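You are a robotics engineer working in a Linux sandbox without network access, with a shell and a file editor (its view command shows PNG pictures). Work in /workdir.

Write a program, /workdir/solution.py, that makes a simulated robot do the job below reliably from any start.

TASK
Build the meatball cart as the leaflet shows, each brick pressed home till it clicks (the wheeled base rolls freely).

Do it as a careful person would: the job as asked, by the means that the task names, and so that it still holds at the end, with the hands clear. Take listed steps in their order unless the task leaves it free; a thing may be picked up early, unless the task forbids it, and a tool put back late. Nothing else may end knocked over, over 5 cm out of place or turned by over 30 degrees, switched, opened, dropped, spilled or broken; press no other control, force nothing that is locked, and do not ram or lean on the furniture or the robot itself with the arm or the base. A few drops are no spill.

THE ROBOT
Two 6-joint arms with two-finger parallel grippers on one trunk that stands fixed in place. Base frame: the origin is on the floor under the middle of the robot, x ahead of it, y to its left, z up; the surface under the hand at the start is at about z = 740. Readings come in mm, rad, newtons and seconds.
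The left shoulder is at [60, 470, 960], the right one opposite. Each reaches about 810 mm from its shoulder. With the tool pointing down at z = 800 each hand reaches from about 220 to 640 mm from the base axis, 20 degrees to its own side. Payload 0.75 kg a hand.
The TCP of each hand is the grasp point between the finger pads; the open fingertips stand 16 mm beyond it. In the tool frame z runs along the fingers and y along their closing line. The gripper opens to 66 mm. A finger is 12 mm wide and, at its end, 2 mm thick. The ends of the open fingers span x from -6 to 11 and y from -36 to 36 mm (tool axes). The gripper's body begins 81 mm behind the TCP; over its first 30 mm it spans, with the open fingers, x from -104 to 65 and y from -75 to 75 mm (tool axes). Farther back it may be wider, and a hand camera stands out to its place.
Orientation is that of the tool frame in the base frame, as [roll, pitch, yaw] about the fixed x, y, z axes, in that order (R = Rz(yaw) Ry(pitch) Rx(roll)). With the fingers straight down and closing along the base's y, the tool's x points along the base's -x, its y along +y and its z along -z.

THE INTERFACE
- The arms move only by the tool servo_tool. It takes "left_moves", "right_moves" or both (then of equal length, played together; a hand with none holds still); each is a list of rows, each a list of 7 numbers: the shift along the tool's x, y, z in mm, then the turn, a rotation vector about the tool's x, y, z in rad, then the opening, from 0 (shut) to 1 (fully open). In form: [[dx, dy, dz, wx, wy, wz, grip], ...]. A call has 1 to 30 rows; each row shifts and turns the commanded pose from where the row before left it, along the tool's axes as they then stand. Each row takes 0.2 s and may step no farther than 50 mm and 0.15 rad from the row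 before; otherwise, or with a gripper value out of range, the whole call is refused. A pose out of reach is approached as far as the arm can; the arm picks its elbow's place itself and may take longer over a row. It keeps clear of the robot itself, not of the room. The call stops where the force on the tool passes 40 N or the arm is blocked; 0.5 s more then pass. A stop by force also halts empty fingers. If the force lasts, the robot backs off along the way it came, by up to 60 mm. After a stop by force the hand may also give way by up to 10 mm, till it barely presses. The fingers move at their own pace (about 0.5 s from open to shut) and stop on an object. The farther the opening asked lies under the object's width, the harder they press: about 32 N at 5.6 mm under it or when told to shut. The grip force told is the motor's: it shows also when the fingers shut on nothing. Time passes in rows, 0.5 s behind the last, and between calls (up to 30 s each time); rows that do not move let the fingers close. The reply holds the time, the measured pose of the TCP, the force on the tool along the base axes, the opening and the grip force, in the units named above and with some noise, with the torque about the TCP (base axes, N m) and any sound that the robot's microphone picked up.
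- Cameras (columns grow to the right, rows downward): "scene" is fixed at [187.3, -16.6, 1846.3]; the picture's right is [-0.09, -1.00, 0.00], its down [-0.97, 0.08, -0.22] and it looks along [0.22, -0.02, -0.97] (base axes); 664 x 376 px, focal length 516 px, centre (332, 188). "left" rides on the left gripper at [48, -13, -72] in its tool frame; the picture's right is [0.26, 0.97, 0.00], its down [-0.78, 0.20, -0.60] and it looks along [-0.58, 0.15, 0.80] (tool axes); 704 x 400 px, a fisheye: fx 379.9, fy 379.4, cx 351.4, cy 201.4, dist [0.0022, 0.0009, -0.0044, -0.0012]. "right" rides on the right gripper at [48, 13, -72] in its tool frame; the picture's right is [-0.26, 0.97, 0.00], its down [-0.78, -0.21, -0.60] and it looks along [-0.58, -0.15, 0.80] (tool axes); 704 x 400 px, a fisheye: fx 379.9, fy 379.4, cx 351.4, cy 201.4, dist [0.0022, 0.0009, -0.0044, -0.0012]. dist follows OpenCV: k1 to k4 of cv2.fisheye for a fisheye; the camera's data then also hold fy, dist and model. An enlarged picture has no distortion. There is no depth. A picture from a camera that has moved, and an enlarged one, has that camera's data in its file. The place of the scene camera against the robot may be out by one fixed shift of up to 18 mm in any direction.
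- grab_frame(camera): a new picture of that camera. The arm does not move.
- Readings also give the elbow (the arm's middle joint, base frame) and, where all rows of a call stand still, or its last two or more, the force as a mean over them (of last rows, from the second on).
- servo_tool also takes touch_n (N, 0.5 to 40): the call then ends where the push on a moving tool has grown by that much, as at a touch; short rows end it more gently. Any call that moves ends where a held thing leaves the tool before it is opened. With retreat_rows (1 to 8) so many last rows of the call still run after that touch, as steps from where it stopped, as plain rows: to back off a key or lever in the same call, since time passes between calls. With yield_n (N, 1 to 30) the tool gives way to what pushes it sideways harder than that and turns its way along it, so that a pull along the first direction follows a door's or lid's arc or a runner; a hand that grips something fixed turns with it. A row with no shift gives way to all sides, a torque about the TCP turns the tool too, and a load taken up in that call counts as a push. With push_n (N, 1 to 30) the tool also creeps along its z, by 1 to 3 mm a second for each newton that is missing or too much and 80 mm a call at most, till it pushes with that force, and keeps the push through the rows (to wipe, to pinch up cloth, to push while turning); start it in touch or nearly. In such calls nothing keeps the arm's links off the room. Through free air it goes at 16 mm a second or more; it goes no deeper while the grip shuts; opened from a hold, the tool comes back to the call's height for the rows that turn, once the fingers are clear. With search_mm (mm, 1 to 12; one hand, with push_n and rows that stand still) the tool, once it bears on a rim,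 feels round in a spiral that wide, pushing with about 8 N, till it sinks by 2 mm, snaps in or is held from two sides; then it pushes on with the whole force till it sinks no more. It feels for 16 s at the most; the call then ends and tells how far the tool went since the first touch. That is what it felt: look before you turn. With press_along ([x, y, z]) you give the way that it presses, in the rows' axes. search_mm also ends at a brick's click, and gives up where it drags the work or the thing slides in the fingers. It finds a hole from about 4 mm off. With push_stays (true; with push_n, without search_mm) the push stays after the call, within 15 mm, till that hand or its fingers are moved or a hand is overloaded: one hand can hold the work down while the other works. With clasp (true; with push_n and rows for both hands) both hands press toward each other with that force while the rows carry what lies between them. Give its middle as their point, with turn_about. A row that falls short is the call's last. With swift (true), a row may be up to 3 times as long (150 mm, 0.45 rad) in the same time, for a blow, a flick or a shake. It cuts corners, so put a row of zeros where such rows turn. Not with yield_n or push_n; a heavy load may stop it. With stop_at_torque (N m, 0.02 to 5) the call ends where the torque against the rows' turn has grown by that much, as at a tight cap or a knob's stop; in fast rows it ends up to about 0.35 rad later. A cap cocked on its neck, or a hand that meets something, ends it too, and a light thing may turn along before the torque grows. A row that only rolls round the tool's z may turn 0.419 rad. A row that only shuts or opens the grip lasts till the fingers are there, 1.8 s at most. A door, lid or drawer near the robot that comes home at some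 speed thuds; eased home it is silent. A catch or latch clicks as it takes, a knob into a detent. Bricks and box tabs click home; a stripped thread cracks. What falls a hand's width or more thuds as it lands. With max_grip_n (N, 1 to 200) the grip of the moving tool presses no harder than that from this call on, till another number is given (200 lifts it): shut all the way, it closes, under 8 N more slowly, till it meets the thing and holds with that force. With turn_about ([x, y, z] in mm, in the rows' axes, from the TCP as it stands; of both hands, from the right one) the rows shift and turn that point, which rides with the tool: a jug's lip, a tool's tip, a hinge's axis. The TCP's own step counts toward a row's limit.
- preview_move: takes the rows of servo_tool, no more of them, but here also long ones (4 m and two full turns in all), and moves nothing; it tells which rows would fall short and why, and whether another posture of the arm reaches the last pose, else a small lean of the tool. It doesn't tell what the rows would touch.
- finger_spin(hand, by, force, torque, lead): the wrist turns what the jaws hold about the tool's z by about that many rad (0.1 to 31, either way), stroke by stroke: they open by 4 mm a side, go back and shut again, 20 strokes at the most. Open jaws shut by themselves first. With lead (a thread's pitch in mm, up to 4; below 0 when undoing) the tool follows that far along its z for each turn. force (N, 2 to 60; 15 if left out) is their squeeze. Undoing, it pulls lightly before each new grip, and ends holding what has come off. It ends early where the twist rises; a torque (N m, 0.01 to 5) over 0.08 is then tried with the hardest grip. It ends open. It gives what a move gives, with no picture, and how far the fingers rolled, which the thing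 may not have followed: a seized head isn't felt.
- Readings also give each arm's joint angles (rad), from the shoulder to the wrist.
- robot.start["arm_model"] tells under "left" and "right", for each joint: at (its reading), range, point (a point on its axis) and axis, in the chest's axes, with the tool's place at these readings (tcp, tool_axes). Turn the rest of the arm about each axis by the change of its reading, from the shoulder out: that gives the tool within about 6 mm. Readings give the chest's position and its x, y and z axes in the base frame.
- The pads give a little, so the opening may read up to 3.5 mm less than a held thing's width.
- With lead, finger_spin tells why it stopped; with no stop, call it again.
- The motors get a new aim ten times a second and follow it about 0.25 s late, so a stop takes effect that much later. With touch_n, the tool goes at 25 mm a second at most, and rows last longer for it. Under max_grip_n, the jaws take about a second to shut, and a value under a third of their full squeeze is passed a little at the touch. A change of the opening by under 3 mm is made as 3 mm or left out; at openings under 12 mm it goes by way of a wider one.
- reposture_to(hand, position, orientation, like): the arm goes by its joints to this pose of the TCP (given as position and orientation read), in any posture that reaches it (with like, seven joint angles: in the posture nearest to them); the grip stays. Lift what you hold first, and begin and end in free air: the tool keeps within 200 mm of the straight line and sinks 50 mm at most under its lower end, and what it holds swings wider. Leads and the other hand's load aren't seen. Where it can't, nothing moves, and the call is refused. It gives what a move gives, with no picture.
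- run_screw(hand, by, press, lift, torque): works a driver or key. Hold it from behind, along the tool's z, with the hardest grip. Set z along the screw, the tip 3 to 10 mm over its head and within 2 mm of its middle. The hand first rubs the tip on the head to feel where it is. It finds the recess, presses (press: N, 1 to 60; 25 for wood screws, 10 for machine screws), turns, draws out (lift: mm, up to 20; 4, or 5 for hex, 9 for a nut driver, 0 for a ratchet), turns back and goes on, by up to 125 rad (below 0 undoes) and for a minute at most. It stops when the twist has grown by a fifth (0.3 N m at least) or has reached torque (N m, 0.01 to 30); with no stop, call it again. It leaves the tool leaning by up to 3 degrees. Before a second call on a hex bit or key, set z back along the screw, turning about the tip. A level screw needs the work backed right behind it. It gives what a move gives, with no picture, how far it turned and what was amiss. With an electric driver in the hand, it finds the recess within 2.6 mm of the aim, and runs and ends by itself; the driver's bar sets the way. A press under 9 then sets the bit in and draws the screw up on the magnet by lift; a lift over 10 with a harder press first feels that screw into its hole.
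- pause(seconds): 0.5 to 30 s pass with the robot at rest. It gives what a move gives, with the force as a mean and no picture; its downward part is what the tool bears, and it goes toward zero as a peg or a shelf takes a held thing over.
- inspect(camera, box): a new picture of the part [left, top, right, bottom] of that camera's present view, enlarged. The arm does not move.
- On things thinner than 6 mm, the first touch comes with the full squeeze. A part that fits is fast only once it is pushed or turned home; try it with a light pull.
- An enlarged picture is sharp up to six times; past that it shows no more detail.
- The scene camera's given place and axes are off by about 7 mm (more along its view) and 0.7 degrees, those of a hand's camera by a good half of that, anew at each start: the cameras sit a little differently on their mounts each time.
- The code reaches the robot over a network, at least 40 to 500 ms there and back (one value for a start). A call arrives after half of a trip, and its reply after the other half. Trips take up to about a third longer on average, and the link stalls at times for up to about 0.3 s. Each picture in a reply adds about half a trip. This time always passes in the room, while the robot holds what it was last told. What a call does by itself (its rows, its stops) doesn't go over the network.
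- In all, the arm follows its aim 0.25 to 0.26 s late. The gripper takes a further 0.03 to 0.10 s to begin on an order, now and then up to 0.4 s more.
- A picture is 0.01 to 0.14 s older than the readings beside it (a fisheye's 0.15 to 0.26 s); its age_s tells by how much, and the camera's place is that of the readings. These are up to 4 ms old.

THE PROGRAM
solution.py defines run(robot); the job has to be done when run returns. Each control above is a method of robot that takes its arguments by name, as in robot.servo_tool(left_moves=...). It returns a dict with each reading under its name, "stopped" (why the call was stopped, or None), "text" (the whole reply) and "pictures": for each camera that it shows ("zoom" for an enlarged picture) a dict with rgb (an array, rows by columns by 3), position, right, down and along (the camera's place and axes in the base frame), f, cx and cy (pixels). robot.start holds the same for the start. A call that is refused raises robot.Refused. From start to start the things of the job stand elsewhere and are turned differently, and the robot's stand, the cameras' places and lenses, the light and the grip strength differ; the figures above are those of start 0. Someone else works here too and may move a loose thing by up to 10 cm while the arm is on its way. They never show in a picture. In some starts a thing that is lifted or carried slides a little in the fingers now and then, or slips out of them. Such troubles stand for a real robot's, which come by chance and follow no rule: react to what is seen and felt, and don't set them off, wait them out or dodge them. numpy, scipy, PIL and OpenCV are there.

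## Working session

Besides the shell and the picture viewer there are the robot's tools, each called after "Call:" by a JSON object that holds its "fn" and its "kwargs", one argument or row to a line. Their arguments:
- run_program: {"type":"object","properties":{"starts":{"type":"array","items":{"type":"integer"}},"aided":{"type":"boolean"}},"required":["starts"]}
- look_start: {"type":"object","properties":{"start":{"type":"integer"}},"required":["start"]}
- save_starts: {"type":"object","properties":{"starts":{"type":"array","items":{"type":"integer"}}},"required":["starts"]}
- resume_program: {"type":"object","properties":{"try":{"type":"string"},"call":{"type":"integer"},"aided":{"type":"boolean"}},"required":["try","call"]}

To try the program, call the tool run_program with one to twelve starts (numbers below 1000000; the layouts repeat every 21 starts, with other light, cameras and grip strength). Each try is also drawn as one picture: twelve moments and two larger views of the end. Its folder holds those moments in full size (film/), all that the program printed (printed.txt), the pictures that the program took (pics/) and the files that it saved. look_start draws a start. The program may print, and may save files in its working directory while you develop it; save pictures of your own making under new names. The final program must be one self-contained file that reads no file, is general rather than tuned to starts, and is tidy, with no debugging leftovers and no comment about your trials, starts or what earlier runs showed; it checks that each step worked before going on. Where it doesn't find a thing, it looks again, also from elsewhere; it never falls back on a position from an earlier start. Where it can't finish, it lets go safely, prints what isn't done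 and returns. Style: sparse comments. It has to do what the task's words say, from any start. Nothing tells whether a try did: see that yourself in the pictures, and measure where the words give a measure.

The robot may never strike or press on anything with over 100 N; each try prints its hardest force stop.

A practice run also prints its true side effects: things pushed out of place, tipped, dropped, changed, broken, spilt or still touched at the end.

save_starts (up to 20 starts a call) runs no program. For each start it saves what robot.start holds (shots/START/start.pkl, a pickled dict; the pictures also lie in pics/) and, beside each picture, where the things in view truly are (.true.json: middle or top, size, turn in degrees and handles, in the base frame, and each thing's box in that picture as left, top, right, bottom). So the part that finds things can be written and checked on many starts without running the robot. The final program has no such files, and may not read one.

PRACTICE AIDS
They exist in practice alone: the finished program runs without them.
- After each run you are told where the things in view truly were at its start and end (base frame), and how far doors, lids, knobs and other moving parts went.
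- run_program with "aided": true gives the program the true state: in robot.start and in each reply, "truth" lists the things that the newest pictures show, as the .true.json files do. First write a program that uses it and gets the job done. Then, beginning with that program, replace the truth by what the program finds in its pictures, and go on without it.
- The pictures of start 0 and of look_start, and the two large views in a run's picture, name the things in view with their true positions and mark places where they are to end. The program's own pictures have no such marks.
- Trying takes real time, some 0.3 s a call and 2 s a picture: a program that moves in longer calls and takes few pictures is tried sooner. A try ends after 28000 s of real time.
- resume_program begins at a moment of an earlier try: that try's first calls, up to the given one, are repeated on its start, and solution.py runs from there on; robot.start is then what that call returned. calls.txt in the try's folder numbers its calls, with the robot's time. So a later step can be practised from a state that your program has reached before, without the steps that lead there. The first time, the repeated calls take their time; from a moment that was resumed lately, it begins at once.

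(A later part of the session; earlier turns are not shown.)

```bash
cd /workdir && sed -n 280,345p src/7_scene.py; sed -n 1,22p src/8_plan.py; cat dev/sol_full.py; cat dev/load.py; cat dev/build.py; df -h /workdir | tail -1; du -sh runs
```

```text
            middle = view.on_plane(np.argwhere(stray).mean(0)[::-1], TABLE + 20) if around is None else around
            fit = view.seek(sought, middle, self.near(shift(*middle), 260), fits)
            note("FALLEN", *((round(fit.quality, 2), round(fit.count), fit.pose[:3, 3].round(), round(tilt_of(fit.pose), 2)) if fit else ()))  # dbg
            trace("track", pic.call, sought, fit.T, fit.support, fit.quality, fit.count, 1, True, view.blockers) if fit else 0  # dbg
            if fit and fit.quality > 0.72:
                part = self.add(sought, fit.pose)
                part.pose, fits[part] = fit.pose, fit
        if focus:
            focus.unseen = True
        for part, fit in sorted(fits.items(), key=lambda item: item[0].astray):
            part.unseen = False
            camera = hand.arm.tips(pic.q) @ inv(hand.fingers)
            if part.astray:
                part.pose = settled(part.kind, camera @ fit.T, camera[:3, 3])
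            else:
                self.absorb(hand, pic, part, fit)
        return fits

    def leaflet_gaps(self, points):
        if self.leaflet is None:
            return np.full(np.shape(points)[:-1], 1000.0)
        x, y, z = np.moveaxis(apply(inv(self.leaflet), points), -1, 0)
        face = z * np.sin(LEAFLET_LEAN) - x * np.cos(LEAFLET_LEAN)
        return np.maximum.reduce([face, np.abs(y) - self.leaflet_half, z - LEAFLET_HEIGHT])

    def blocks(self, *without):
        """All that stands on the table; a cart that is lost from sight may have rolled anywhere near."""
        lost = [(*W[:2, 3], 0, 200, 200, 200, TABLE + kind.height + STUD_H)
                for kind, W in self.last_seen.items() if kind.name == "cart" and kind in self.missing()]
        return np.vstack([np.zeros((0, 7)), *lost, *(part.blocks for part in self.parts if part not in without)])

    def clearance(self, points, blocks):
        """The least distance of some points from the blocks and the leaflet, up to 25 mm."""
        gap = min(25.0, self.leaflet_gaps(points).min() - 3)
        points = points[points[:, 2] < blocks[:, 6].max(initial=0) + 25]
        if len(points):
            size = np.hypot(blocks[:, 3:4], blocks[:, 4:5]) + 25
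            near = ((blocks[:, :2] + size > points[:, :2].min(0)) & (blocks[:, :2] - size < points[:, :2].max(0))).all(1)
            gap = block_gaps(points, blocks[near & (blocks[:, 6] + 25 > points[:, 2].min())]).min(initial=gap)
        return gap

    def route(self, hand, goal, margin):
        """Waypoints, in the arm's polar terms, of the lowest clear way to a pose."""
        arm, outline, blocks = hand.arm, hand.outline(), self.blocks()
        a, b = arm.polar(hand.tips), arm.polar(goal)

        def clear(v, w):
            count = 2 + int(np.abs((v - w) * (max(v[1], w[1]), 1, 1, 130, 130, 130)).max() / 12)
            for X in map(arm.from_polar, np.linspace(v, w, count)):
                points = apply(X, outline)
                if (min(self.clearance(points, blocks), points[:, 2].min() - TABLE) < margin
                        or not 150 < arm.extent(X) < STRETCH or arm.joints(X)[4] > WRIST_BEND + 0.06 or arm.meets_stand(X)):
                    return False
            return True

        for radius, height in itertools.product((1000, 450, 330), np.arange(min(a[2], b[2]), 1080, 10)):
            ends = [np.r_[v[:2], max(v[2], height), v[3:]] for v in (a, b)]
            way = [arm.at_ease(v) for v in (ends[0], *(np.r_[v[0], min(v[1], radius), v[2:]] for v in ends), ends[1])]
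            if all(clear(v, w) for v, w in zip(way, way[1:])):
                return [a, *way, b]
        raise Trouble("no clear way for the " + hand.side + " hand")


# ---------------------------------------------------------------- choosing grips and places

PUSH_REACH = 570.0
NO_WAY = 1e6
TILTS = (0, 0.13, -0.13, 0.28, -0.28, 0.45, -0.45, 0.62, -0.62, 0.76, -0.76, 0.9, -0.9)


class Grasp:
    """The fingertips' pose in a part's frame, the width between them, and how awkward that is."""

    def __init__(self, T, width, offset=0.0, cost=0.0, spins=False, on_studs=False):
        self.pose, self.width, self.offset, self.spins, self.on_studs = T, width, offset, spins or on_studs, on_studs
        self.tilt = round(np.arctan2(T[2, 0], -T[2, 2]), 2)
        self.cost = cost + 0.3 * abs(offset) + 7 * abs(self.tilt)
        self.gaps = (3.5, 2.5) if on_studs else (7.0, 5.0, 3.5, 2.5)  # how far each finger may stand off before it shuts


def leaning(offset, height, tilt):
    return pose(rot(EY * tilt) @ DOWN, (offset, 0, height))

exec(open('/workdir/dev/load.py').read())
RESUME=None
real_run=run
def hook(J,x): pass
#HOOK
def run(robot):
    try: main(Counted(robot))
    finally: save_trace(robot)
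def main(robot):
    if not RESUME: return real_run(robot)
    J,x=restore(robot,*RESUME)
    try:
        hook(J,x)
        once=[1];count=J.built+1
        if 'place' in x: J.persist(lambda:J.mount(x['hand'],x['cart'],x['place']) if once and once.pop() else J.add(count))
        J.assemble()
    except Stuck as e: print('Stopping',e)
    J.persist(J.retire);J.report()
import glob,os,pickle,time,json
import numpy as np
np.set_printoptions(precision=2,suppress=True,linewidth=200)
TRACE=[];CALLS=[0]
np.set_printoptions(legacy='1.25')
def note(*a):
    with open('notes.txt','a') as f: print(f'[{CALLS[0]}]',*a,file=f)
def trace(what,*a):
    if what=='call': return CALLS[0]
    if what=='track': a=(a[0],a[1].name if a[1].name!='cart' else len(a[1].bulk)-5,*a[2:-1],[(None if n==0 else [k.name for k in KINDS if k.shape is s][:1],T) for n,(s,T) in enumerate(a[-1])])
    if what=='shots': a=([(h.side,p.call,p.q,p.opening,h.fingers) for h,p in a[0]],)
    TRACE.append((what,CALLS[0],*a))
for _f in sorted(glob.glob(globals().get('SRC','/workdir/src')+'/*.py')):
    exec(compile(open(_f).read(),_f,'exec'),globals())
class Counted:
    def __init__(s,robot): s._r=robot;s.start=robot.start;s.Refused=robot.Refused
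    def __getattr__(s,n):
        f=getattr(s._r,n)
        def call(*a,**k):
            if CALLS[0]>1500: raise KeyError('budget')
            CALLS[0]+=1;r=f(*a,**k)
            if n!='inspect': TRACE.append(('reply',CALLS[0],n,{a:b for a,b in r.items() if a not in('pictures','text')}))
            if r.get('heard'): note('heard',r['heard'])
            return r
        return call
def save_trace(robot): pickle.dump(dict(trace=TRACE,start={k:v for k,v in robot.start.items() if k!='pictures'}),open('trace.pkl','wb'))
def load_pic(run,call):
    calls=[int(l.split()[0]) for l in open(run+'/calls.txt') if 'inspect' in l]
    f=sorted(glob.glob(run+'/pics/*_zoom.png'),key=lambda f:int(os.path.basename(f).split('_')[0]))[calls.index(call)-len(calls)]
    d=json.load(open(f[:-3]+'json'));d['rgb']=cv2.imread(f)[:,:,::-1]
    p=Picture(d);p.call=call;return p
def overlay(pic,items,scale=1.0,crop=None):
    im=pic.rgb.copy()
    if scale!=1: im=cv2.resize(im,None,fx=scale,fy=scale,interpolation=cv2.INTER_CUBIC)
    for it in items:
        shape,T=it[:2]; bl=it[2] if len(it)>2 else ()
        P,t,k=visible_edges(pic,shape,T,bl)
        for (u,v),kk in zip(pic.project(apply(T,P)),k):
            cv2.circle(im,(int(((u+.5)*scale-.5)*16),int(((v+.5)*scale-.5)*16)),14,[(0,255,0),(255,0,255),(0,255,255),(255,255,0)][kk],-1,cv2.LINE_AA,4)
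    return im
def sheet(ims,out,cols=3):
    h=max(i.shape[0] for i in ims);w=max(i.shape[1] for i in ims)
    W=np.zeros((h*((len(ims)+cols-1)//cols),w*cols,3),np.uint8)
    for n,i in enumerate(ims): W[n//cols*h:n//cols*h+i.shape[0],n%cols*w:n%cols*w+i.shape[1]]=i
    cv2.imwrite(out,W[:,:,::-1])
NAMES={'dark grey wheeled base':BASE,'blue two-by-four brick':BLUE,'white one-by-four brick':BAR,'light green round brick':GREEN,'yellow three-by-four building plate':COUNTER,'grey round brick':GREY,'black two-by-two building plate':LID,'orange two-by-two brick':ORANGE,'white round brick':BOWLS,'red round brick':CHILLI,'brown round brick':SOY,'white one-by-four window frame':WINDOW,'red two-by-eight building plate':ROOF,'red two-by-three sloped brick':SLOPE}
def truth(start):
    seen={}
    for c in ['scene','left','right']:
        for t in json.load(open(f'/workdir/shots/{start}/pics/000_{c}.true.json'))['things']: seen[(t['name'],tuple(t['centre']))]=t
    return [(NAMES[t['name']],flat(*t['centre'][:2],740,np.radians(t['yaw']))) for t in seen.values()]

BYNAME={k.name:k for k in KINDS}
cart_at=cart_with
def kind_of(x): return BYNAME[x] if isinstance(x,str) else cart_at(x)
def load_trace(run): return pickle.load(open(run+'/trace.pkl','rb'))['trace']
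DEG=np.array([1,1,1,57.3,57.3,57.3])
import io
def _globals(): return {id(k):k.name for k in KINDS}
class _P(pickle.Pickler):
    def persistent_id(s,o):
        if isinstance(o,Counted): return 'robot'
        if isinstance(o,Kind): return o.name if id(o) in _G else str(len(o.bulk)-5)
class _U(pickle.Unpickler):
    def persistent_load(s,i): return s.robot if i=='robot' else cart_with(int(i)) if i.isdigit() else BYNAME[i]
    def find_class(s,m,n): return globals()[n] if n in('Job','Hand','Arm','Scene','Planner','Part','Kind','Shape','Seat','Move','Grasp','Picture') else super().find_class(m,n)
_G=_globals()
def checkpoint(job,extra=None):
    import sys,types
    mod=sys.modules.setdefault('ck',types.ModuleType('ck'))
    for n in('Job','Hand','Arm','Scene','Planner','Part','Kind','Shape','Seat','Move','Grasp','Picture'):
        c=globals()[n];c.__module__='ck';setattr(mod,n,c)
    with open(f'ck_{CALLS[0]}.pkl','wb') as f: _P(f).dump((job,{k:v for k,v in (extra or {}).items() if k!='self'}))
def restore(robot,run,call):
    u=_U(open(sorted(glob.glob(f'/workdir/runs/{run}*'))[0]+f'/ck_{call}.pkl','rb'));u.robot=robot;CALLS[0]=call
    return u.load()
import glob,re,ast,builtins
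src=''.join(open(f).read() for f in sorted(glob.glob('/workdir/src/*.py')))
src=''.join(l for l in src.splitlines(True) if not l.rstrip().endswith('# dbg'))
assert not re.search(r'(?<![.\w])(note|trace|checkpoint)\(|DEG|dbg',src)
tree=ast.parse(src);g={};exec(compile(src,'s','exec'),g)
names={n.id for n in ast.walk(tree) if isinstance(n,ast.Name) and isinstance(n.ctx,ast.Load)}
bound={n.id for n in ast.walk(tree) if isinstance(n,ast.Name) and isinstance(n.ctx,ast.Store)}|{a.arg for a in ast.walk(tree) if isinstance(a,ast.arg)}|{n.name for n in ast.walk(tree) if isinstance(n,(ast.FunctionDef,ast.ExceptHandler))}
print('undefined:',names-set(g)-bound-set(dir(builtins)))
attrs={n.attr for n in ast.walk(tree) if isinstance(n,ast.Attribute)}
print('unused:',[n.name for n in ast.walk(tree) if isinstance(n,ast.FunctionDef) and n.name not in names|attrs and not n.name.startswith('__')],[k for k in g if k not in names and not k.startswith('__')])
open('/workdir/solution.py','w').write(src);print(len(src.splitlines()),'lines, longest',max(map(len,src.splitlines())))
/dev/vda        252G   13G   69G  16% /
11G	runs
```

```bash
cd /workdir && cat src/3_vision.py src/4_find.py
```

```text
# ---------------------------------------------------------------- fitting shapes to pictures

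WEIGHT = np.array([1.0, 1.0, 0.35, 0.35])
CONTRAST = 0.022


class Picture:
    """An enlarged, undistorted picture; T is the camera's pose as the robot reads it."""

    def __init__(self, data):
        self.rgb = np.ascontiguousarray(data["rgb"], np.uint8)
        self.f, self.centre = data["f"], np.array([data["cx"], data["cy"]]) - 0.5
        self.size = np.array(self.rgb.shape[1::-1])
        u, _, v = np.linalg.svd(np.column_stack([data["right"], data["down"], data["along"]]))
        self.T = pose(u @ v, data["position"])

    def project(self, points):
        return points[..., :2] / np.maximum(points[..., 2:], 1.0) * self.f + self.centre

    def rays(self, pixels):
        xy = (np.asarray(pixels, float) - self.centre) / self.f
        return np.concatenate([xy, np.ones_like(xy[..., :1])], -1)

    def inside(self, pixels, margin=0):
        return ((pixels > margin) & (pixels < self.size - 1 - margin)).all(-1)

    @functools.lru_cache(maxsize=3)
    def slopes(self, blur):
        """Gradients of the colours along columns and rows, as a share of the brightness nearby."""
        image = cv2.GaussianBlur(self.rgb.astype(np.float32), (0, 0), blur)
        level = cv2.blur(cv2.dilate(image, np.ones((9, 9))), (3, 3)) + 15
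        return [cv2.Sobel(image, -1, *d, scale=blur / 8) / level for d in ((1, 0), (0, 1))]

    def response(self, pixels, normals, holes, blur):
        """Edge strength across the normals; a stud's hole counts only if it is dark inside."""
        where = np.ascontiguousarray(pixels, np.float32)
        gx, gy = (cv2.remap(g, where, None, cv2.INTER_LINEAR) for g in self.slopes(blur))
        n = normals.astype(np.float32)
        across = gx * n[..., :1] + gy * n[..., 1:]
        along = gy * n[..., :1] - gx * n[..., 1:]
        size = np.sqrt(np.einsum("...i,...i", across, across) / 3)
        stray = np.sqrt(np.einsum("...i,...i", along, along) / 3)
        return np.maximum(size - 0.7 * stray, 0) * np.where(holes & (across @ np.ones(3, np.float32) < 0), 0, 1)


def edge_normals(points, tangents):
    d = tangents[..., :2] * points[..., 2:] - points[..., :2] * tangents[..., 2:]
    return unit(np.stack([-d[..., 1], d[..., 0]], -1))


def visible_edges(pic, shape, T, blockers=()):
    """Edge samples of a shape at pose T (camera frame) that nothing covers."""
    points, tangents, kinds = shape.edges(inv(T)[:3, 3])
    cam = apply(T, points)
    keep = (cam[:, 2] > 20) & pic.inside(pic.project(cam), 3)
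    keep &= np.linalg.norm(np.cross(unit(cam), tangents @ T[:3, :3].T), axis=1) > 0.15
    for other, at in blockers:
        back = inv(at)
        keep[keep] = ~other.hides(back[:3, 3], apply(back, cam[keep]), 0.6)
    return points[keep], tangents[keep], kinds[keep]


def score_poses(pic, edges, poses, blur):
    """How well the edge samples meet the picture's edges, for each of many poses."""
    pick = np.flatnonzero(edges[2] <= HOLE)
    pick = pick[np.unique(np.linspace(0, len(pick) - 1, 130).astype(int))]
    points, tangents, kinds = (a[pick] for a in edges)
    scores = []
    for chunk in np.array_split(np.asarray(poses, np.float32), len(poses) // 1500 + 1):
        turn = chunk[:, :3, :3].transpose(0, 2, 1)
        cam = points.astype(np.float32) @ turn + chunk[:, None, :3, 3]
        r = pic.response(pic.project(cam), edge_normals(cam, tangents.astype(np.float32) @ turn), kinds == HOLE, blur)
        scores.append((r / (r + 2 * CONTRAST)).mean(1))
    return np.concatenate(scores)


class Fit:
    """A pose in the camera's frame, its covariance, and the share, number and pixels of the edge samples that it meets."""

    def __init__(self, T, support=0.0, count=0, samples=0, cover=np.eye(6) * 1e4, met=np.zeros((0, 2))):
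        self.T, self.support, self.count, self.samples, self.cover, self.met = T, support, count, samples, cover, met


def refine(pic, shape, T, blockers, prior, doubt):
    """Moves the shape onto the edges nearby. doubt is the covariance of the prior pose, in the shape's axes."""
    stiff = np.linalg.inv(doubt)
    for reach in (2.0, 1.3, 0.8, 0.5):
        if reach in (2.0, 0.8):
            points, tangents, kinds = visible_edges(pic, shape, T, blockers)
        if len(points) < 12:
            return Fit(T)
        cam = apply(T, points)
        scale = pic.f / np.median(cam[:, 2])
        width = max(2.5, reach * scale)
        steps = np.linspace(-width, width, 2 * int(min(width * 1.5, 14)) + 1)
        pixels, normals = pic.project(cam), edge_normals(cam, tangents @ T[:3, :3].T)
        r = pic.response(pixels[:, None] + normals[:, None] * steps[:, None], normals[:, None],
                         (kinds == HOLE)[:, None], 1.6 if width > 8 else 1.0)
        low, mid, high = r[:, :-2], r[:, 1:-1], r[:, 2:]
        strength = np.where((mid > low) & (mid >= high), mid ** 2 / (mid ** 2 + CONTRAST ** 2), 0)
        peak = ((high - low) / (4 * mid - 2 * low - 2 * high + 1e-9)).clip(-1, 1)
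        offsets = steps[1:-1] + (steps[1] - steps[0]) * peak
        rank = strength * np.sqrt(mid)
        rows = np.arange(len(points))
        for soft in (0.7, 0.5, 0.35, 0.25):
            tolerance = max(0.8, soft * width)
            cam = apply(T, points)
            miss = offsets - ((pic.project(cam) - pixels) * normals).sum(1)[:, None]
            best = (rank / (1 + (miss / tolerance) ** 2)).argmax(1)
            miss, sure = miss[rows, best], strength[rows, best]
            weight = WEIGHT[kinds] * sure / (1 + (miss / tolerance) ** 2) ** 2 / 4
            lever = np.c_[normals, -(normals * cam[:, :2]).sum(1) / cam[:, 2]] * (pic.f / cam[:, 2:]) @ T[:3, :3]
            A = np.c_[lever, np.cross(points, lever)]
            H = A.T @ (A * weight[:, None]) + stiff
            T = T @ from_twist(np.linalg.solve(H, A.T @ (weight * miss) - stiff @ twist(inv(prior) @ T)))
    main = kinds <= HOLE
    met = sure * (np.abs(miss) < max(1.0, 0.25 * scale)) * main
    refine.detail = points, kinds, miss, sure, lever  # dbg
    pixels = pic.project(apply(T, points[met > 0.5]))
    return Fit(T, met.sum() / max(main.sum(), 1), met.sum(), len(points), np.linalg.inv(H), pixels)


def pose_grid(shifts, turns):
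    poses = np.array([pose(rot(turn)) for turn in turns])[:, None].repeat(len(shifts), 1)
    poses[..., :3, 3] = shifts
    return poses.reshape(-1, 4, 4)


def search(pic, shape, T, poses, blockers, doubt, tries=2):
    """Refines the best few of many poses near T."""
    edges = visible_edges(pic, shape, T, blockers)
    if (edges[2] <= HOLE).sum() < 20:
        return Fit(T)
    scores = score_poses(pic, edges, poses, 3.0 if pic.f / np.linalg.norm(T[:3, 3]) > 2.6 else 1.6)
    fits = []
    for _ in range(tries):
        start = poses[scores.argmax()]
        fits.append(refine(pic, shape, start, blockers, start, doubt))
        scores[np.linalg.norm((poses - start)[:, :3, [0, 3]] * (15, 1), axis=(1, 2)) < 3] = 0
    return max(fits, key=lambda fit: fit.support)


def spread(*sigmas):
    return np.diag(np.square(sigmas, dtype=float))


# ---------------------------------------------------------------- finding parts on the table

TABLE = 740.0
SHRINK = 2

# Ranges of log(R/G), log(B/G) and log G, taken against the table's wood.
COLOURS = {
    "wood": ((-0.13, 0.24), (-0.24, 0.17), (-1.1, 0.4)),
    "yellow": ((-0.08, 0.42), (-9, -0.26), (-1.4, 0.6)),
    "green": ((-9, -0.17), (-9, 0.1), (-1.4, 0.7)),
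    "orange": ((0.26, 1.15), (-9, 0.05), (-1.5, 0.4)),
    "red": ((0.3, 9), (-0.3, 0.8), (-3.5, 0.2)),
    "brown": ((0.05, 0.9), (-0.5, 0.5), (-3.5, -0.7)),
    "blue": ((-9, -0.05), (0.68, 9), (-3.5, 0.5)),
    "white": ((-0.42, 0.02), (0.17, 0.75), (-0.55, 9)),
    "grey": ((-0.42, 0.02), (0.17, 0.75), (-1.4, 0.3)),
    "dark": ((-0.42, 0.1), (0.1, 0.8), (-9, -0.4)),
}


def swell(mask, by):
    disc = cv2.getStructuringElement(cv2.MORPH_ELLIPSE, (2 * abs(by) + 1,) * 2)
    return (cv2.dilate if by > 0 else cv2.erode)(mask.astype(np.uint8), disc) > 0


def blobs(mask):
    count, labels = cv2.connectedComponents(mask.astype(np.uint8))
    return (labels == n for n in range(1, count))


def share(mask, within):
    return mask[within].mean() if within.any() else 0.0


def silhouette(pic, solids, T):
    """The shrunken picture's pixels that convex solids cover."""
    mask = np.zeros(pic.size[::-1] // SHRINK, np.uint8)
    for corners in solids:
        cam = apply(T, corners)
        if cam[:, 2].min() > -20 and cam[:, 2].max() > 20:
            pixels = ((pic.project(cam) + 0.5) / SHRINK - 0.5).clip(-1500, 1500)
            cv2.fillConvexPoly(mask, cv2.convexHull((pixels * 16).astype(np.int32)), 1, shift=4)
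    return mask > 0


class View:
    """A picture sorted into colours, with its camera's true pose; slack is the doubt about that, in rad."""

    def __init__(self, pic, camera, slack, blockers, heading):
        self.pic, self.camera, self.slack, self.blockers = pic, camera, slack, blockers
        self.heading = heading  # of the cart, whose two ends look much alike
        self.covered = np.zeros(pic.size[::-1] // SHRINK, bool)
        for shape, T in blockers:
            self.covered |= swell(silhouette(pic, shape.solids(), T), 3)
        self.taken = np.zeros_like(self.covered)
        rgb = cv2.resize(pic.rgb, pic.size // SHRINK, interpolation=cv2.INTER_AREA).astype(np.float32) + 8
        r, g, b = rgb.transpose(2, 0, 1)
        rough = (g > 0.72 * r) & (g < 0.95 * r) & (b > 0.35 * r) & (b < 0.68 * r) & (r > 110) & ~self.covered
        logs = np.log(rgb / (np.median(rgb[rough], 0) if rough.mean() > 0.03 else (200, 160, 104)))
        self.tones = np.stack([logs[..., 0] - logs[..., 1], logs[..., 2] - logs[..., 1], logs[..., 1]], -1)
        self.colour = {name: ~self.covered & (cv2.inRange(self.tones, *np.array(box, float).T.copy()) > 0)
                       for name, box in COLOURS.items()}
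        self.colour["any"] = ~self.covered & ~self.colour["wood"]
        busy = cv2.blur(np.abs(logs[..., 1] - cv2.GaussianBlur(logs[..., 1], (0, 0), 1.5)), (5, 5))
        self.wood = self.colour["wood"] & (busy < 0.045)
        self.colour["yellow"] |= swell(swell(self.colour["yellow"], 5), -5) & ~self.wood  # glare bleaches it

    def mask_out(self, mask):
        self.covered |= mask
        for pixels in (self.wood, *self.colour.values()):
            pixels &= ~mask

    def on_plane(self, cells, z):
        """Where the rays through pixels of the shrunken picture meet a level plane."""
        rays = self.pic.rays((np.asarray(cells) + 0.5) * SHRINK - 0.5) @ self.camera[:3, :3].T
        return self.camera[:3, 3] + rays * ((z - self.camera[2, 3]) / np.minimum(rays[..., 2], -0.05))[..., None]

    def ground(self):
        return self.on_plane(np.indices(self.covered.shape)[::-1].transpose(1, 2, 0), TABLE)

    def cover(self, kind, W):
        return silhouette(self.pic, kind.bulk, inv(self.camera) @ W)

    def agreement(self, fit):
        """How many pixels have the colour that a fit of the cart gives them; its studs alone look alike all along it."""
        agree = self.colour["wood"]
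        for corners, colour in sorted(zip(fit.kind.bulk, fit.kind.colours), key=lambda solid: solid[0][:, 2].max()):
            agree = np.where(silhouette(self.pic, [corners], fit.T), self.colour[colour], agree)
        return agree.sum()

    def hiding(self, parts):
        return self.blockers + [(part.kind.shape, inv(self.camera) @ part.pose) for part in parts]

    def guesses(self, kind, blob, taken):
        """Poses on the table whose outline suits a blob of colour, the best first."""
        cells = np.argwhere(blob)[:, ::-1]
        middle = self.on_plane(cells.mean(0), TABLE + kind.height / 2)
        evidence = np.where(self.covered | taken, 0, np.where(self.wood, -0.7, self.colour[kind.colour]))
        evidence, found = evidence.astype(np.float32), []
        steps = 1 if kind.form == "round" else int(kind.period * np.hypot(*kind.half) / 5)
        for yaw in self.heading + (np.arange(steps) / steps - 0.5) * kind.period:
            inner = self.cover(kind, flat(*middle[:2], TABLE, yaw))
            if not 0.3 * inner.sum() < len(cells) < 12 * inner.sum():
                return []
            x, y, w, h = cv2.boundingRect(swell(inner, 4).astype(np.uint8))
            inner = inner[y:y + h, x:x + w]
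            stamp = np.where(inner, 1.0, np.where(swell(inner, 1), 0, np.where(swell(inner, 4), -0.25, 0)))
            (x0, y0), (x1, y1) = cells.min(0) - (w // 2, h // 2), cells.max(0) + (w // 2, h // 2)
            field = cv2.copyMakeBorder(evidence, h, h + 1, w, w + 1, cv2.BORDER_CONSTANT)
            field = field[y0 + h:y1 + h + 2, x0 + w:x1 + w + 2]
            score = cv2.matchTemplate(field, (stamp / inner.sum()).astype(np.float32), cv2.TM_CCORR)
            _, best, _, at = cv2.minMaxLoc(score)
            place = self.on_plane(cells.mean(0) + at + (x0 - x, y0 - y), TABLE + kind.height / 2)
            found.append((best, flat(*place[:2], TABLE, yaw)))
        found.sort(key=lambda f: -f[0])
        return [W for score, W in found[:4] if score > max(0.45, found[0][0] - 0.12)]

    def fit(self, kind, W, span, turns, taken, tries=1, others=()):
        """Searches round a pose on the table for a part's edges, and judges the fit by its colours too."""
        T = inv(self.camera) @ W
        towards = inv(T)[:3, 3] - EZ * kind.height
        grid = np.arange(-span, span + 0.1, 1.5)
        depths = (-self.slack, 0, self.slack) if self.slack > 0.015 else (0,)
        poses = T @ pose_grid([(x, y, 0) + towards * z for x in grid for y in grid for z in depths], np.outer(turns, EZ))
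        lift = np.linalg.norm(towards) * self.slack + 0.5
        doubt = spread(9, 9, lift, self.slack, self.slack, 0.15)
        fit = search(self.pic, kind.shape, T, poses, self.hiding(others), doubt, tries)
        fit.kind, fit.pose, fit.mask = kind, self.camera @ fit.T, silhouette(self.pic, kind.bulk, fit.T)
        clear = ~self.covered & ~taken
        inside, ring = swell(fit.mask, -1) & clear, swell(fit.mask, 5) & ~swell(fit.mask, 2) & clear
        fit.share = fit.samples / max(len(kind.shape.edges(inv(fit.T)[:3, 3])[0]), 1)
        spill = 0 if kind.colour == "any" else share(self.colour[kind.colour], ring)
        fit.match = (min(1, 0.4 + share(self.colour[kind.colour], inside)) * min(1, 1.3 - spill)
                     * np.exp(-((fit.pose[2, 3] - TABLE) / (3 * lift + 8)) ** 2))
        fit.quality = fit.support * fit.match * min(1, 0.3 + fit.share)
        if kind.colour in ("white", "grey") and inside.any():
            light = np.tanh(5 * np.percentile(self.tones[inside, 2], 70))
            fit.quality *= 0.85 + 0.15 * (light if kind.colour == "white" else -light)
        return fit

    def detect(self, kinds):
        """The parts that stand upright on the table, apart from those already taken."""
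        found = []
        for colour in dict.fromkeys(kind.colour for kind in kinds):
            for blob in blobs(swell(swell(swell(self.colour[colour] & ~self.taken, 1), -3), 2)):
                near = swell(blob, 6) & ~swell(blob, 2) & ~self.covered
                taken = self.taken
                while (blob & ~taken).sum() > 40 and share(self.colour["wood"], near) > 0.25:
                    fits = [self.fit(kind, W, 3.0, kind.turns, taken) for kind in kinds if kind.colour == colour
                            for W in self.guesses(kind, blob & ~taken, taken)]
                    fits = [fit for fit in fits if fit.quality > 0.42 and (fit.mask & blob & ~taken).sum() > 30]
                    if not fits:
                        break
                    found += fits
                    taken = taken | swell(max(fits, key=merit).mask, 2)
        kept = []
        for fit in sorted(found, key=merit, reverse=True):
            fit.votes = {}
            first = next((other for other in kept if share(other.mask, fit.mask) > 0.4), fit)
            if first is fit:
                kept.append(fit)
            if share(fit.mask, first.mask) > 0.6:
                first.votes.setdefault(fit.kind, fit.quality ** 2)
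        return kept

    def fit_freely(self, kind, W, others):
        """Fits a part that may lie any way up, and on other parts."""
        T, grid = inv(self.camera) @ W, np.arange(-4.5, 4.6, 1.5)
        poses = inv(self.camera) @ pose_grid(list(itertools.product(grid, grid, (-3, 0, 3))), [EZ * 0]) @ W
        fit = search(self.pic, kind.shape.lying(W), T, poses, self.hiding(others), spread(3, 3, 3, 0.12, 0.12, 0.12))
        fit.kind, fit.pose, fit.mask = kind, self.camera @ fit.T, silhouette(self.pic, kind.bulk, fit.T)
        body = apply(fit.pose, np.vstack([kind.sole + EZ * z for z in (0.5, min(3.8, kind.height), kind.height * (kind is not SLOPE))]))
        sunk = max([TABLE - body[:, 2].min()] + [-block_gaps(body, part.blocks).min() for part in others])
        inside, ring = swell(fit.mask, -1) & ~self.covered, swell(fit.mask, 5) & ~swell(fit.mask, 2) & ~self.covered
        fit.match = min(1, 0.2 + share(self.colour[kind.colour], inside)) * min(1, 1.3 - share(self.colour[kind.colour], ring & ~self.taken))
        fit.quality = fit.support * fit.match * min(1, fit.count / 35) * np.clip(2.5 - sunk / 2, 0, 1)
        fit.share = 1.0
        return fit

    def resting_places(self, kind, middle, others):
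        """The likeliest of all the ways in which a fallen part could have come to rest round a point."""
        steps = np.arange(-125, 125.1, 1.25)
        field = np.stack(np.meshgrid(steps + middle[0], steps + middle[1], [0.0], indexing="ij"), -1).reshape(-1, 3)
        floor = np.full(len(field), TABLE)
        for block in [block for part in others for block in part.blocks if block[3] > STUD_R]:
            floor = np.where(block_gaps(field, block[None])[:, 0] < 0, np.maximum(floor, block[6] + STUD_H / 2), floor)
        field, floor = (field + np.outer(floor, EZ)).reshape(len(steps), -1, 3), floor.reshape(len(steps), -1)
        leans = np.array(list(itertools.product(np.arange(-5, 6) * 0.15, repeat=2)))
        tilts = np.array([pose(rot(unit(np.array([b, -a, 0])) * np.arctan(np.hypot(a, b)))) for a, b in leans])
        own = swell(self.colour[kind.colour], 2) & ~self.covered
        starts, spots = [], field[::2, ::2].reshape(-1, 3)
        for rest in [np.eye(4), kind.resting(DOWN), *kind.sides()]:
            size = apply(rest, kind.corners).max(0)
            sole = np.array(list(itertools.product(*(np.linspace(-h, h, int(h / 5) + 2) for h in size[:2] - 1.5), [0])))
            pixels = self.pic.project(apply(inv(self.camera), spots + EZ * size[2] * 0.7))
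            column, row = (pixels // SHRINK).astype(int).clip(0, np.array(own.shape[::-1]) - 1).T
            here = spots[own[row, column] & self.pic.inside(pixels)] * (1, 1, 0)
            period = kind.period if abs(rest[2, 2]) > 0.5 else 2 * np.pi
            for yaw in np.arange(0, period, 3 / np.hypot(*size[:2])) if len(here) else ():
                feet = apply(flat(0, 0, 0, yaw), sole)
                cells = np.round(((here[:, None] + feet)[..., :2] - field[0, 0, :2]) / 1.25).astype(int).clip(0, len(steps) - 1)
                heights = (floor[cells[..., 0], cells[..., 1]][:, None].astype(np.float32) - (leans @ feet[:, :2].T).astype(np.float32)).max(2)
                poses = tilts[(heights + 3 * np.hypot(*leans.T)).argmin(1)] @ flat(0, 0, 0, yaw) @ rest
                poses[:, :3, 3] += here + np.outer(heights.min(1), EZ)
                like = flat(*np.median(here, 0)[:2], TABLE + 20, yaw) @ rest
                points, tangents, kinds = kind.shape.lying(like).edges(apply(inv(like), self.camera[:3, 3]))
                scores = score_poses(self.pic, (points, tangents, kinds), inv(self.camera) @ poses, 3.0)
                starts += [(scores[n] * (kinds <= HOLE).sum() ** 0.15, poses[n]) for n in np.argsort(-scores)[:1]]
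        return [W for _, W in sorted(starts, key=lambda start: -start[0])[:30]]

    def seek(self, kind, middle, others, known):
        """The best fit of a fallen part, of those that do not just borrow the edges of known parts."""
        lines, unsure = np.zeros(self.pic.size[::-1], np.uint8), np.zeros_like(self.covered)
        for part in others:
            if part in known:
                points, tangents, _ = visible_edges(self.pic, part.kind.shape, known[part].T)
                ends = self.pic.project(apply(known[part].T, np.stack([points - tangents, points + tangents], 1)))
                cv2.polylines(lines, list((ends * 16).astype(np.int32)), False, 1, 3, shift=4)
            else:
                unsure |= self.cover(part.kind, part.pose)

        def new(fit):
            column, row = fit.met.round().astype(int).clip(0, self.pic.size - 1).T
            return np.sum(lines[row, column] == 0) > max(20, 0.3 * len(row)) and share(unsure, fit.mask) < 0.5

        fits = (self.fit_freely(kind, W, others) for W in self.resting_places(kind, middle, others))
        return max(filter(new, fits), key=merit, default=None)


def merit(fit):
    return fit.quality * fit.count ** 0.25
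```

```bash
cd /workdir && cat dev/nn.sh; tail -n 75 runs/038_start48/notes.txt | cut -c1-190; ls runs/038_start48/*.pkl | tr '\n' ' '
```

```text
#!/bin/bash
# nn.sh run from to [drop]
awk -F'[][]' -v a=$2 -v b=$3 '$2>=a && $2<=b' /workdir/runs/$1/notes.txt | grep -v -E "${4:-xxxx}" | sed -E 's/ +/ /g; s/\[ /[/g; s/ \]/]/g; s/([0-9]\.[0-9])[0-9]+/\1/g; s/\.([] ])/\1/g; s/ (brick|plate)//; s/^\[([0-9]+)\]/\1/' | cut -c1-115
[694]   look  
[695]   down [-1.44  3.91 -0.61  0.58  0.43 -0.29] [-9.3 13.5  8.2]
[699]   look brown 1x1 round brick (0.86, 44)
[699] pick brown 1x1 round brick left [422. 187.] cost 3 tilt -0.0 off 2 z 9.7 open 29.6  
[701]   weak 0.58 0.99 33
[701]   look brown 1x1 round brick (0.58, 33)
[702]   at [-0.63  0.14 -0.49] [-1.  0.  5.]
[703]   shut 14.5 32.7
[705]   held 0.81 32 [ 0.18  0.02  0.09  0.12 -0.26  0.01] | slid 0.79 
[705]   look  
[705] mount brown 1x1 round brick gate 19.2 [1. 0. 0.] roll -0.29
[707]   held 0.75 31 [ 0.29  0.08  0.   -0.2   0.08 -0.03] | slid 0.78 
[707]   look cart (0.77, 235)
[709]   held 0.74 30 [ 0.3   0.08  0.03 -0.2   0.14 -0.02] | slid 0.79 [ 0.69 -0.04 -0.31 -0.06  1.23 -0.  ]
[709]   look cart (0.74, 205)
[717]   held 0.72 29 [ 0.32  0.09  0.02 -0.25  0.18 -0.02] | slid 0.74 
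[717]   look cart (0.75, 205)
[717]   thread [ 2.62 -1.78 14.85 -0.01  0.04  0.03] [ 2. -1.  4.]
[722] heard click
[722]   land [-1.51 -0.06  2.46] 5.6 -> [-2.8  -0.02 -0.4 ] 12.5 CLICK
[723]   home [-0.09  0.12 -0.3 ] 16.1
[727]   look cart (0.76, 282)
[727] DONE 11 brown 1x1 round brick loose 0 cpu 128
[727] pick window frame left [390. 422.] cost 1 tilt -0.0 off 0 z 27.1 open 29.6  
[729]   look window frame (0.75, 139)
[730]   at [ 0.79 -0.4  -0.05] [ 2. -1.  4.]
[731]   shut 14.5 33.4
[733]   held 0.71 113 [ 0.32 -0.06 -0.2  -0.18 -0.01  0.06] | slid 0.74 
[733]   look  
[733] mount window frame gate 19.2 [-1.  0.  0.] roll 1.15
[735]   held 0.77 125 [ 0.35  0.   -0.25 -0.21 -0.01 -0.15] | slid 0.78 
[735]   look cart (0.77, 464)
[737]   held 0.76 123 [ 0.35 -0.01 -0.27 -0.21  0.05 -0.16] | slid 0.76 
[737]   look cart (0.78, 404)
[741]   held 0.73 118 [ 0.34 -0.01 -0.26 -0.17  0.06 -0.15] | slid 0.74 
[741]   look cart (0.83, 357)
[741]   thread [-1.72  1.5  14.48  0.03  0.08 -0.15] [-10.   2.   2.]
[748]   land [ 3.46 -0.09  3.78] 4.8 -> [ 2.6   0.58 -3.55] 11.1 
[749]   eased [ 2.31  0.48 -3.88] 5.4 
[750]   held 0.59 94 [ 0.45 -0.07 -1.24 -1.11  0.54 -0.25] | slid 0.64 [ 0.8  -0.21 -2.29 -1.34  0.55 -0.27]
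[750]   seen [-3.68  0.47  1.71  0.06  0.08  1.31] 0.39 129
[753]   along 0.04 17819
[753]   held 0.62 101 [ 0.39 -0.03 -1.43 -1.17  0.56 -0.13] | slid 0.63 
[753]   weak 0.32 0.96 141
[753]   look cart not seen
[758]   along 0.05 17727
[758]   held 0.64 105 [ 0.36  0.05 -1.41 -1.14  0.51 -0.14] | slid 0.68 
[758] TROUBLE the cart is not where it was
[758] put window frame [390. 170.] 0.0
[760]   held 0.7 112 [ 0.35 -0.03 -1.49 -1.24  0.55  0.09] | slid 0.77 [ 0.77 -0.13 -2.27 -1.38  1.08 -0.08]
[760]   look  
[761]   down [-1.63  2.02  0.    0.48  0.3   0.08] [ 2.4 -2.5  8.1]
[765]   look window frame (0.72, 131)
[767]   weak 0.19 1.0 197
[767] MOVED cart 47
[767] found: cart [506. 300.] -> [553. 302.] 0.81 767
[767]   look cart (0.81, 804)
[767] pick window frame left [391. 170.] cost 1 tilt -0.0 off 0 z 27.1 open 29.6  
[769]   look window frame (0.75, 139)
[770]   at [0.06 0.47 0.65] [ 0. -1.  4.]
[771]   shut 14.5 33.1
[773]   held 0.71 115 [-0.54 -0.09 -0.39  0.26 -0.06 -0.19] | slid 0.72 
[773]   look  
[773] mount window frame gate 19.2 [-1.  0.  0.] roll 1.21
[775]   held 0.71 115 [-0.5  -0.06 -0.48  0.23 -0.1  -0.36] | slid 0.74 
[775]   look cart (0.79, 475)
[777]   held 0.73 118 [-0.49 -0.07 -0.5   0.19 -0.08 -0.32] | slid 0.74 
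[777]   look cart (0.83, 387)
[784]   held 0.73 118 [-0.49 -0.05 -0.49  0.17 -0.1  -0.28] | slid 0.74 
[784]   look cart (0.81, 373)
[784]   thread [-1.8   0.26 14.03 -0.14 -0.18 -0.12] [-10.   4.   1.]
[788] heard click
[788]   land [ 4.04 -0.24  3.3 ] 5.7 -> [ 3.76 -0.23  0.04] 9.9 CLICK
[792]   look cart (0.72, 683)
[792] DONE 12 window frame loose 0 cpu 133
runs/038_start48/ck_111.pkl runs/038_start48/ck_134.pkl runs/038_start48/ck_151.pkl runs/038_start48/ck_178.pkl runs/038_start48/ck_218.pkl runs/038_start48/ck_242.pkl runs/038_start48/ck_260.pkl runs/038_start48/ck_283.pkl runs/038_start48/ck_297.pkl runs/038_start48/ck_324.pkl runs/038_start48/ck_358.pkl runs/038_start48/ck_417.pkl runs/038_start48/ck_454.pkl runs/038_start48/ck_477.pkl runs/038_start48/ck_518.pkl runs/038_start48/ck_544.pkl runs/038_start48/ck_559.pkl runs/038_start48/ck_583.pkl runs/038_start48/ck_608.pkl runs/038_start48/ck_616.pkl runs/038_start48/ck_647.pkl runs/038_start48/ck_670.pkl runs/038_start48/ck_686.pkl runs/038_start48/ck_705.pkl runs/038_start48/ck_727.pkl runs/038_start48/ck_733.pkl runs/038_start48/ck_773.pkl runs/038_start48/ck_792.pkl runs/038_start48/trace.pkl 
```

```bash
cd /workdir && grep -v "  held\|  look\|  at " runs/038_start26/notes.txt | tail -n 90 | cut -c1-170
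```

```text
[340]   seen [ 0.18 -0.15  0.32 -0.26 -1.6   0.27] 0.71 116
[351] heard click
[352]   thumb [40.   0.  57.2] [-0.77  0.41 -0.74] [10.1 -7.  32.4] CLICK
[355] DONE 5 yellow 3x4 plate loose 0 cpu 58
[355] pick grey round brick left [433. -21.] cost 11 tilt 0.13 off 0 z 6.2 open 45.6  
[359]   anchored [-0.04  1.76 -6.69]
[360] TROUBLE the grey round brick needs another grip
[361] pick grey round brick right [433. -21.] cost 4 tilt -0.28 off 0 z 6.2 open 45.6  
[370]   shut 30.2 27.5
[372] put grey round brick [370.  40.] 0.0
[375]   down [-0.28  0.19  0.2   0.02 -0.07  0.16] [-5.  -8.7  4.6]
[379] pick grey round brick left [370.  40.] cost 1 tilt -0.0 off 0 z 6.2 open 45.6  
[386]   shut 30.2 27.0
[388] mount grey round brick gate 6.4 [0. 0. 0.] roll 0.33
[397]   land [-0.45  0.15  3.61] 5.0 -> [ 0.97  0.16 -0.39] 17.7 
[398] heard click
[398]   eased [ 1.11  0.2  -0.19] 5.1 CLICK
[399]   home [-0.48  0.11 -0.33] 13.4
[403] DONE 6 grey round brick loose 0 cpu 67
[403] pick black 2x2 plate left [600. 147.] cost 5 tilt -0.45 off 0 z 3.0 open 45.6  
[407]   shut 30.8 26.6
[409] put black 2x2 plate [580. 470.] 0.0
[412]   down [-2.28  2.49  0.14  0.19  0.4   0.42] [-10.   -0.9   6.8]
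[416] pick black 2x2 plate left [581. 468.] cost 3 tilt -0.0 off 0 z 0.8 open 45.6  
[422]   shut 30.8 26.7
[424] mount black 2x2 plate gate 4.3 [0. 0. 0.] roll 0.33
[433] heard click
[433]   land [-1.71 -0.13  4.04] 9.4 -> [-0.17 -0.09  0.38] 11.4 CLICK
[434]   home [ 0.84 -0.08  0.3 ] 20.0
[438] DONE 7 black 2x2 plate loose 0 cpu 69
[438] pick white round brick right [621. -48.] cost 11 tilt -0.62 off 0 z 6.2 open 45.6  
[443]   shut 30.2 27.1
[445] put white round brick [360.  40.] 0.0
[448]   down [-0.52 -0.62  0.44 -0.03  0.22 -0.08] [-3.9 -5.6  5.1]
[452] pick white round brick left [360.  40.] cost 2 tilt -0.0 off 0 z 9.7 open 45.6  
[458]   shut 30.4 27.3
[460] mount white round brick gate 4.3 [0. 0. 0.] roll 0.41
[468] heard click
[468]   land [-1.16  0.35  3.13] 8.0 -> [ 0.06  0.41 -0.1 ] 11.8 CLICK
[469]   home [ 0.18  0.32 -0.4 ] 22.0
[473] DONE 8 white round brick loose 0 cpu 75
[473] pick orange 2x2 brick left [585.  67.] cost 10 tilt -0.62 off 0 z 6.2 open 45.6  
[478]   shut 30.8 27.5
[480] put orange 2x2 brick [580. 470.] 0.0
[483]   down [-1.72  0.58  0.23  0.24  0.35 -0.05] [-10.    1.5   5.7]
[487] pick orange 2x2 brick left [581. 469.] cost 2 tilt -0.0 off 0 z 9.7 open 45.6  
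[492]   shut 30.6 27.3
[494] mount orange 2x2 brick gate 19.2 [-1.  0.  0.] roll 0.33
[503]   thread [-1.76 -1.61 14.32  0.05 -0.02 -0.02] [ 2. -2.  3.]
[509] heard click
[509]   land [-0.39 -0.66  2.8 ] 8.4 -> [ 2.06 -0.84 -0.45] 19.4 CLICK
[511]   home [ 1.83 -0.56 -0.49] 27.7
[515] DONE 9 orange 2x2 brick loose 0 cpu 79
[515] pick red 1x1 round brick left [303. 476.] cost 3 tilt -0.0 off 2 z 9.7 open 29.6  
[520]   shut 14.6 27.0
[522] mount red 1x1 round brick gate 19.2 [ 0. -1.  0.] roll -1.17
[530]   thread [-3.37 -0.26 13.64 -0.06  0.19 -0.04] [-0. -1.  5.]
[535]   land [-2.54 -0.85  4.44] 9.9 -> [-2.63 -0.85  4.31] 15.5 
[536]   eased [-1.31 -0.66  4.23] 6.7 
[537]   seen [-1.21 -0.39  4.52 -0.14  0.41  0.15] 0.73 342
[537]   seen [-1.21 -0.51  4.28 -0.16  0.4   0.15] 0.73 343
[540]   along -0.06 41083
[545] heard click
[545]   land [-0.61  0.33  2.42] 7.1 -> [ 0.5   0.07 -0.26] 13.4 CLICK
[547]   home [ 0.64  0.31 -0.34] 18.5
[551] DONE 10 red 1x1 round brick loose 0 cpu 88
[551] pick brown 1x1 round brick left [548. 141.] cost 8 tilt -0.0 off 2 z 9.7 open 29.6  
[556]   shut 14.4 27.4
[558]   SLID [-0.57  0.29  2.68  0.18  1.82 -0.03]
[558] mount brown 1x1 round brick gate 19.2 [1. 0. 0.] roll -2.8
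[567]   thread [ 1.83  1.31 15.13  0.02  0.16 -0.04] [-9.  8.  2.]
[574]   land [-4.25 -0.14  1.16] 3.5 -> [-3.21 -0.24 -2.64] 14.2 
[575]   eased [-3.08 -0.26 -2.43] 4.5 
[576]   SLID [ -2.64  -0.07  -2.    -0.01 -17.78   0.  ]
[576]   seen [ 0.7   1.49  0.99  1.36 -1.36 -1.07] 0.24 89
[578] heard click, pop
[578]   CAME UP
[579]   hard [-4.35  0.94  2.49] 2.8 -> [-4.35  0.94  2.49] 2.8 CLICK
[581]   home [-1.5   0.18  0.8 ] 8.3
[585]   weak 0.11 1.0 51
[587]   weak 0.13 1.0 147
[587] MOVED cart 44
[587] found: cart [431. 174.] -> [451. 134.] 0.75 587
[593]   thumb [24.  24.  76.4] [-3.03  2.25 -7.27] [ 0.7 -1.1  4. ] 
[604]   thumb [ 0.  16.  76.4] [ 0.11 -0.33  0.19] [-8.   7.6 -0.4] 
[620]   thumb [ 32.  -16.   76.4] [ 0.54  2.   -0.12] [-9.3  6.6 -0.8] 
[634]   thumb [  0.  -24.   50.8] [1.12 0.18 3.93] [-2.   0.6  1.3] 
[649]   thumb [-32.    0.   76.4] [ 0.2   0.77 -0.38] [-0.1 -0.2  0.8] 
[661]   thumb [-24.  -24.   76.4] [-0.24  0.05  3.96] [-3.4  4.  -0.5] 
[664] DONE 11 brown 1x1 round brick loose 1 cpu 99
```

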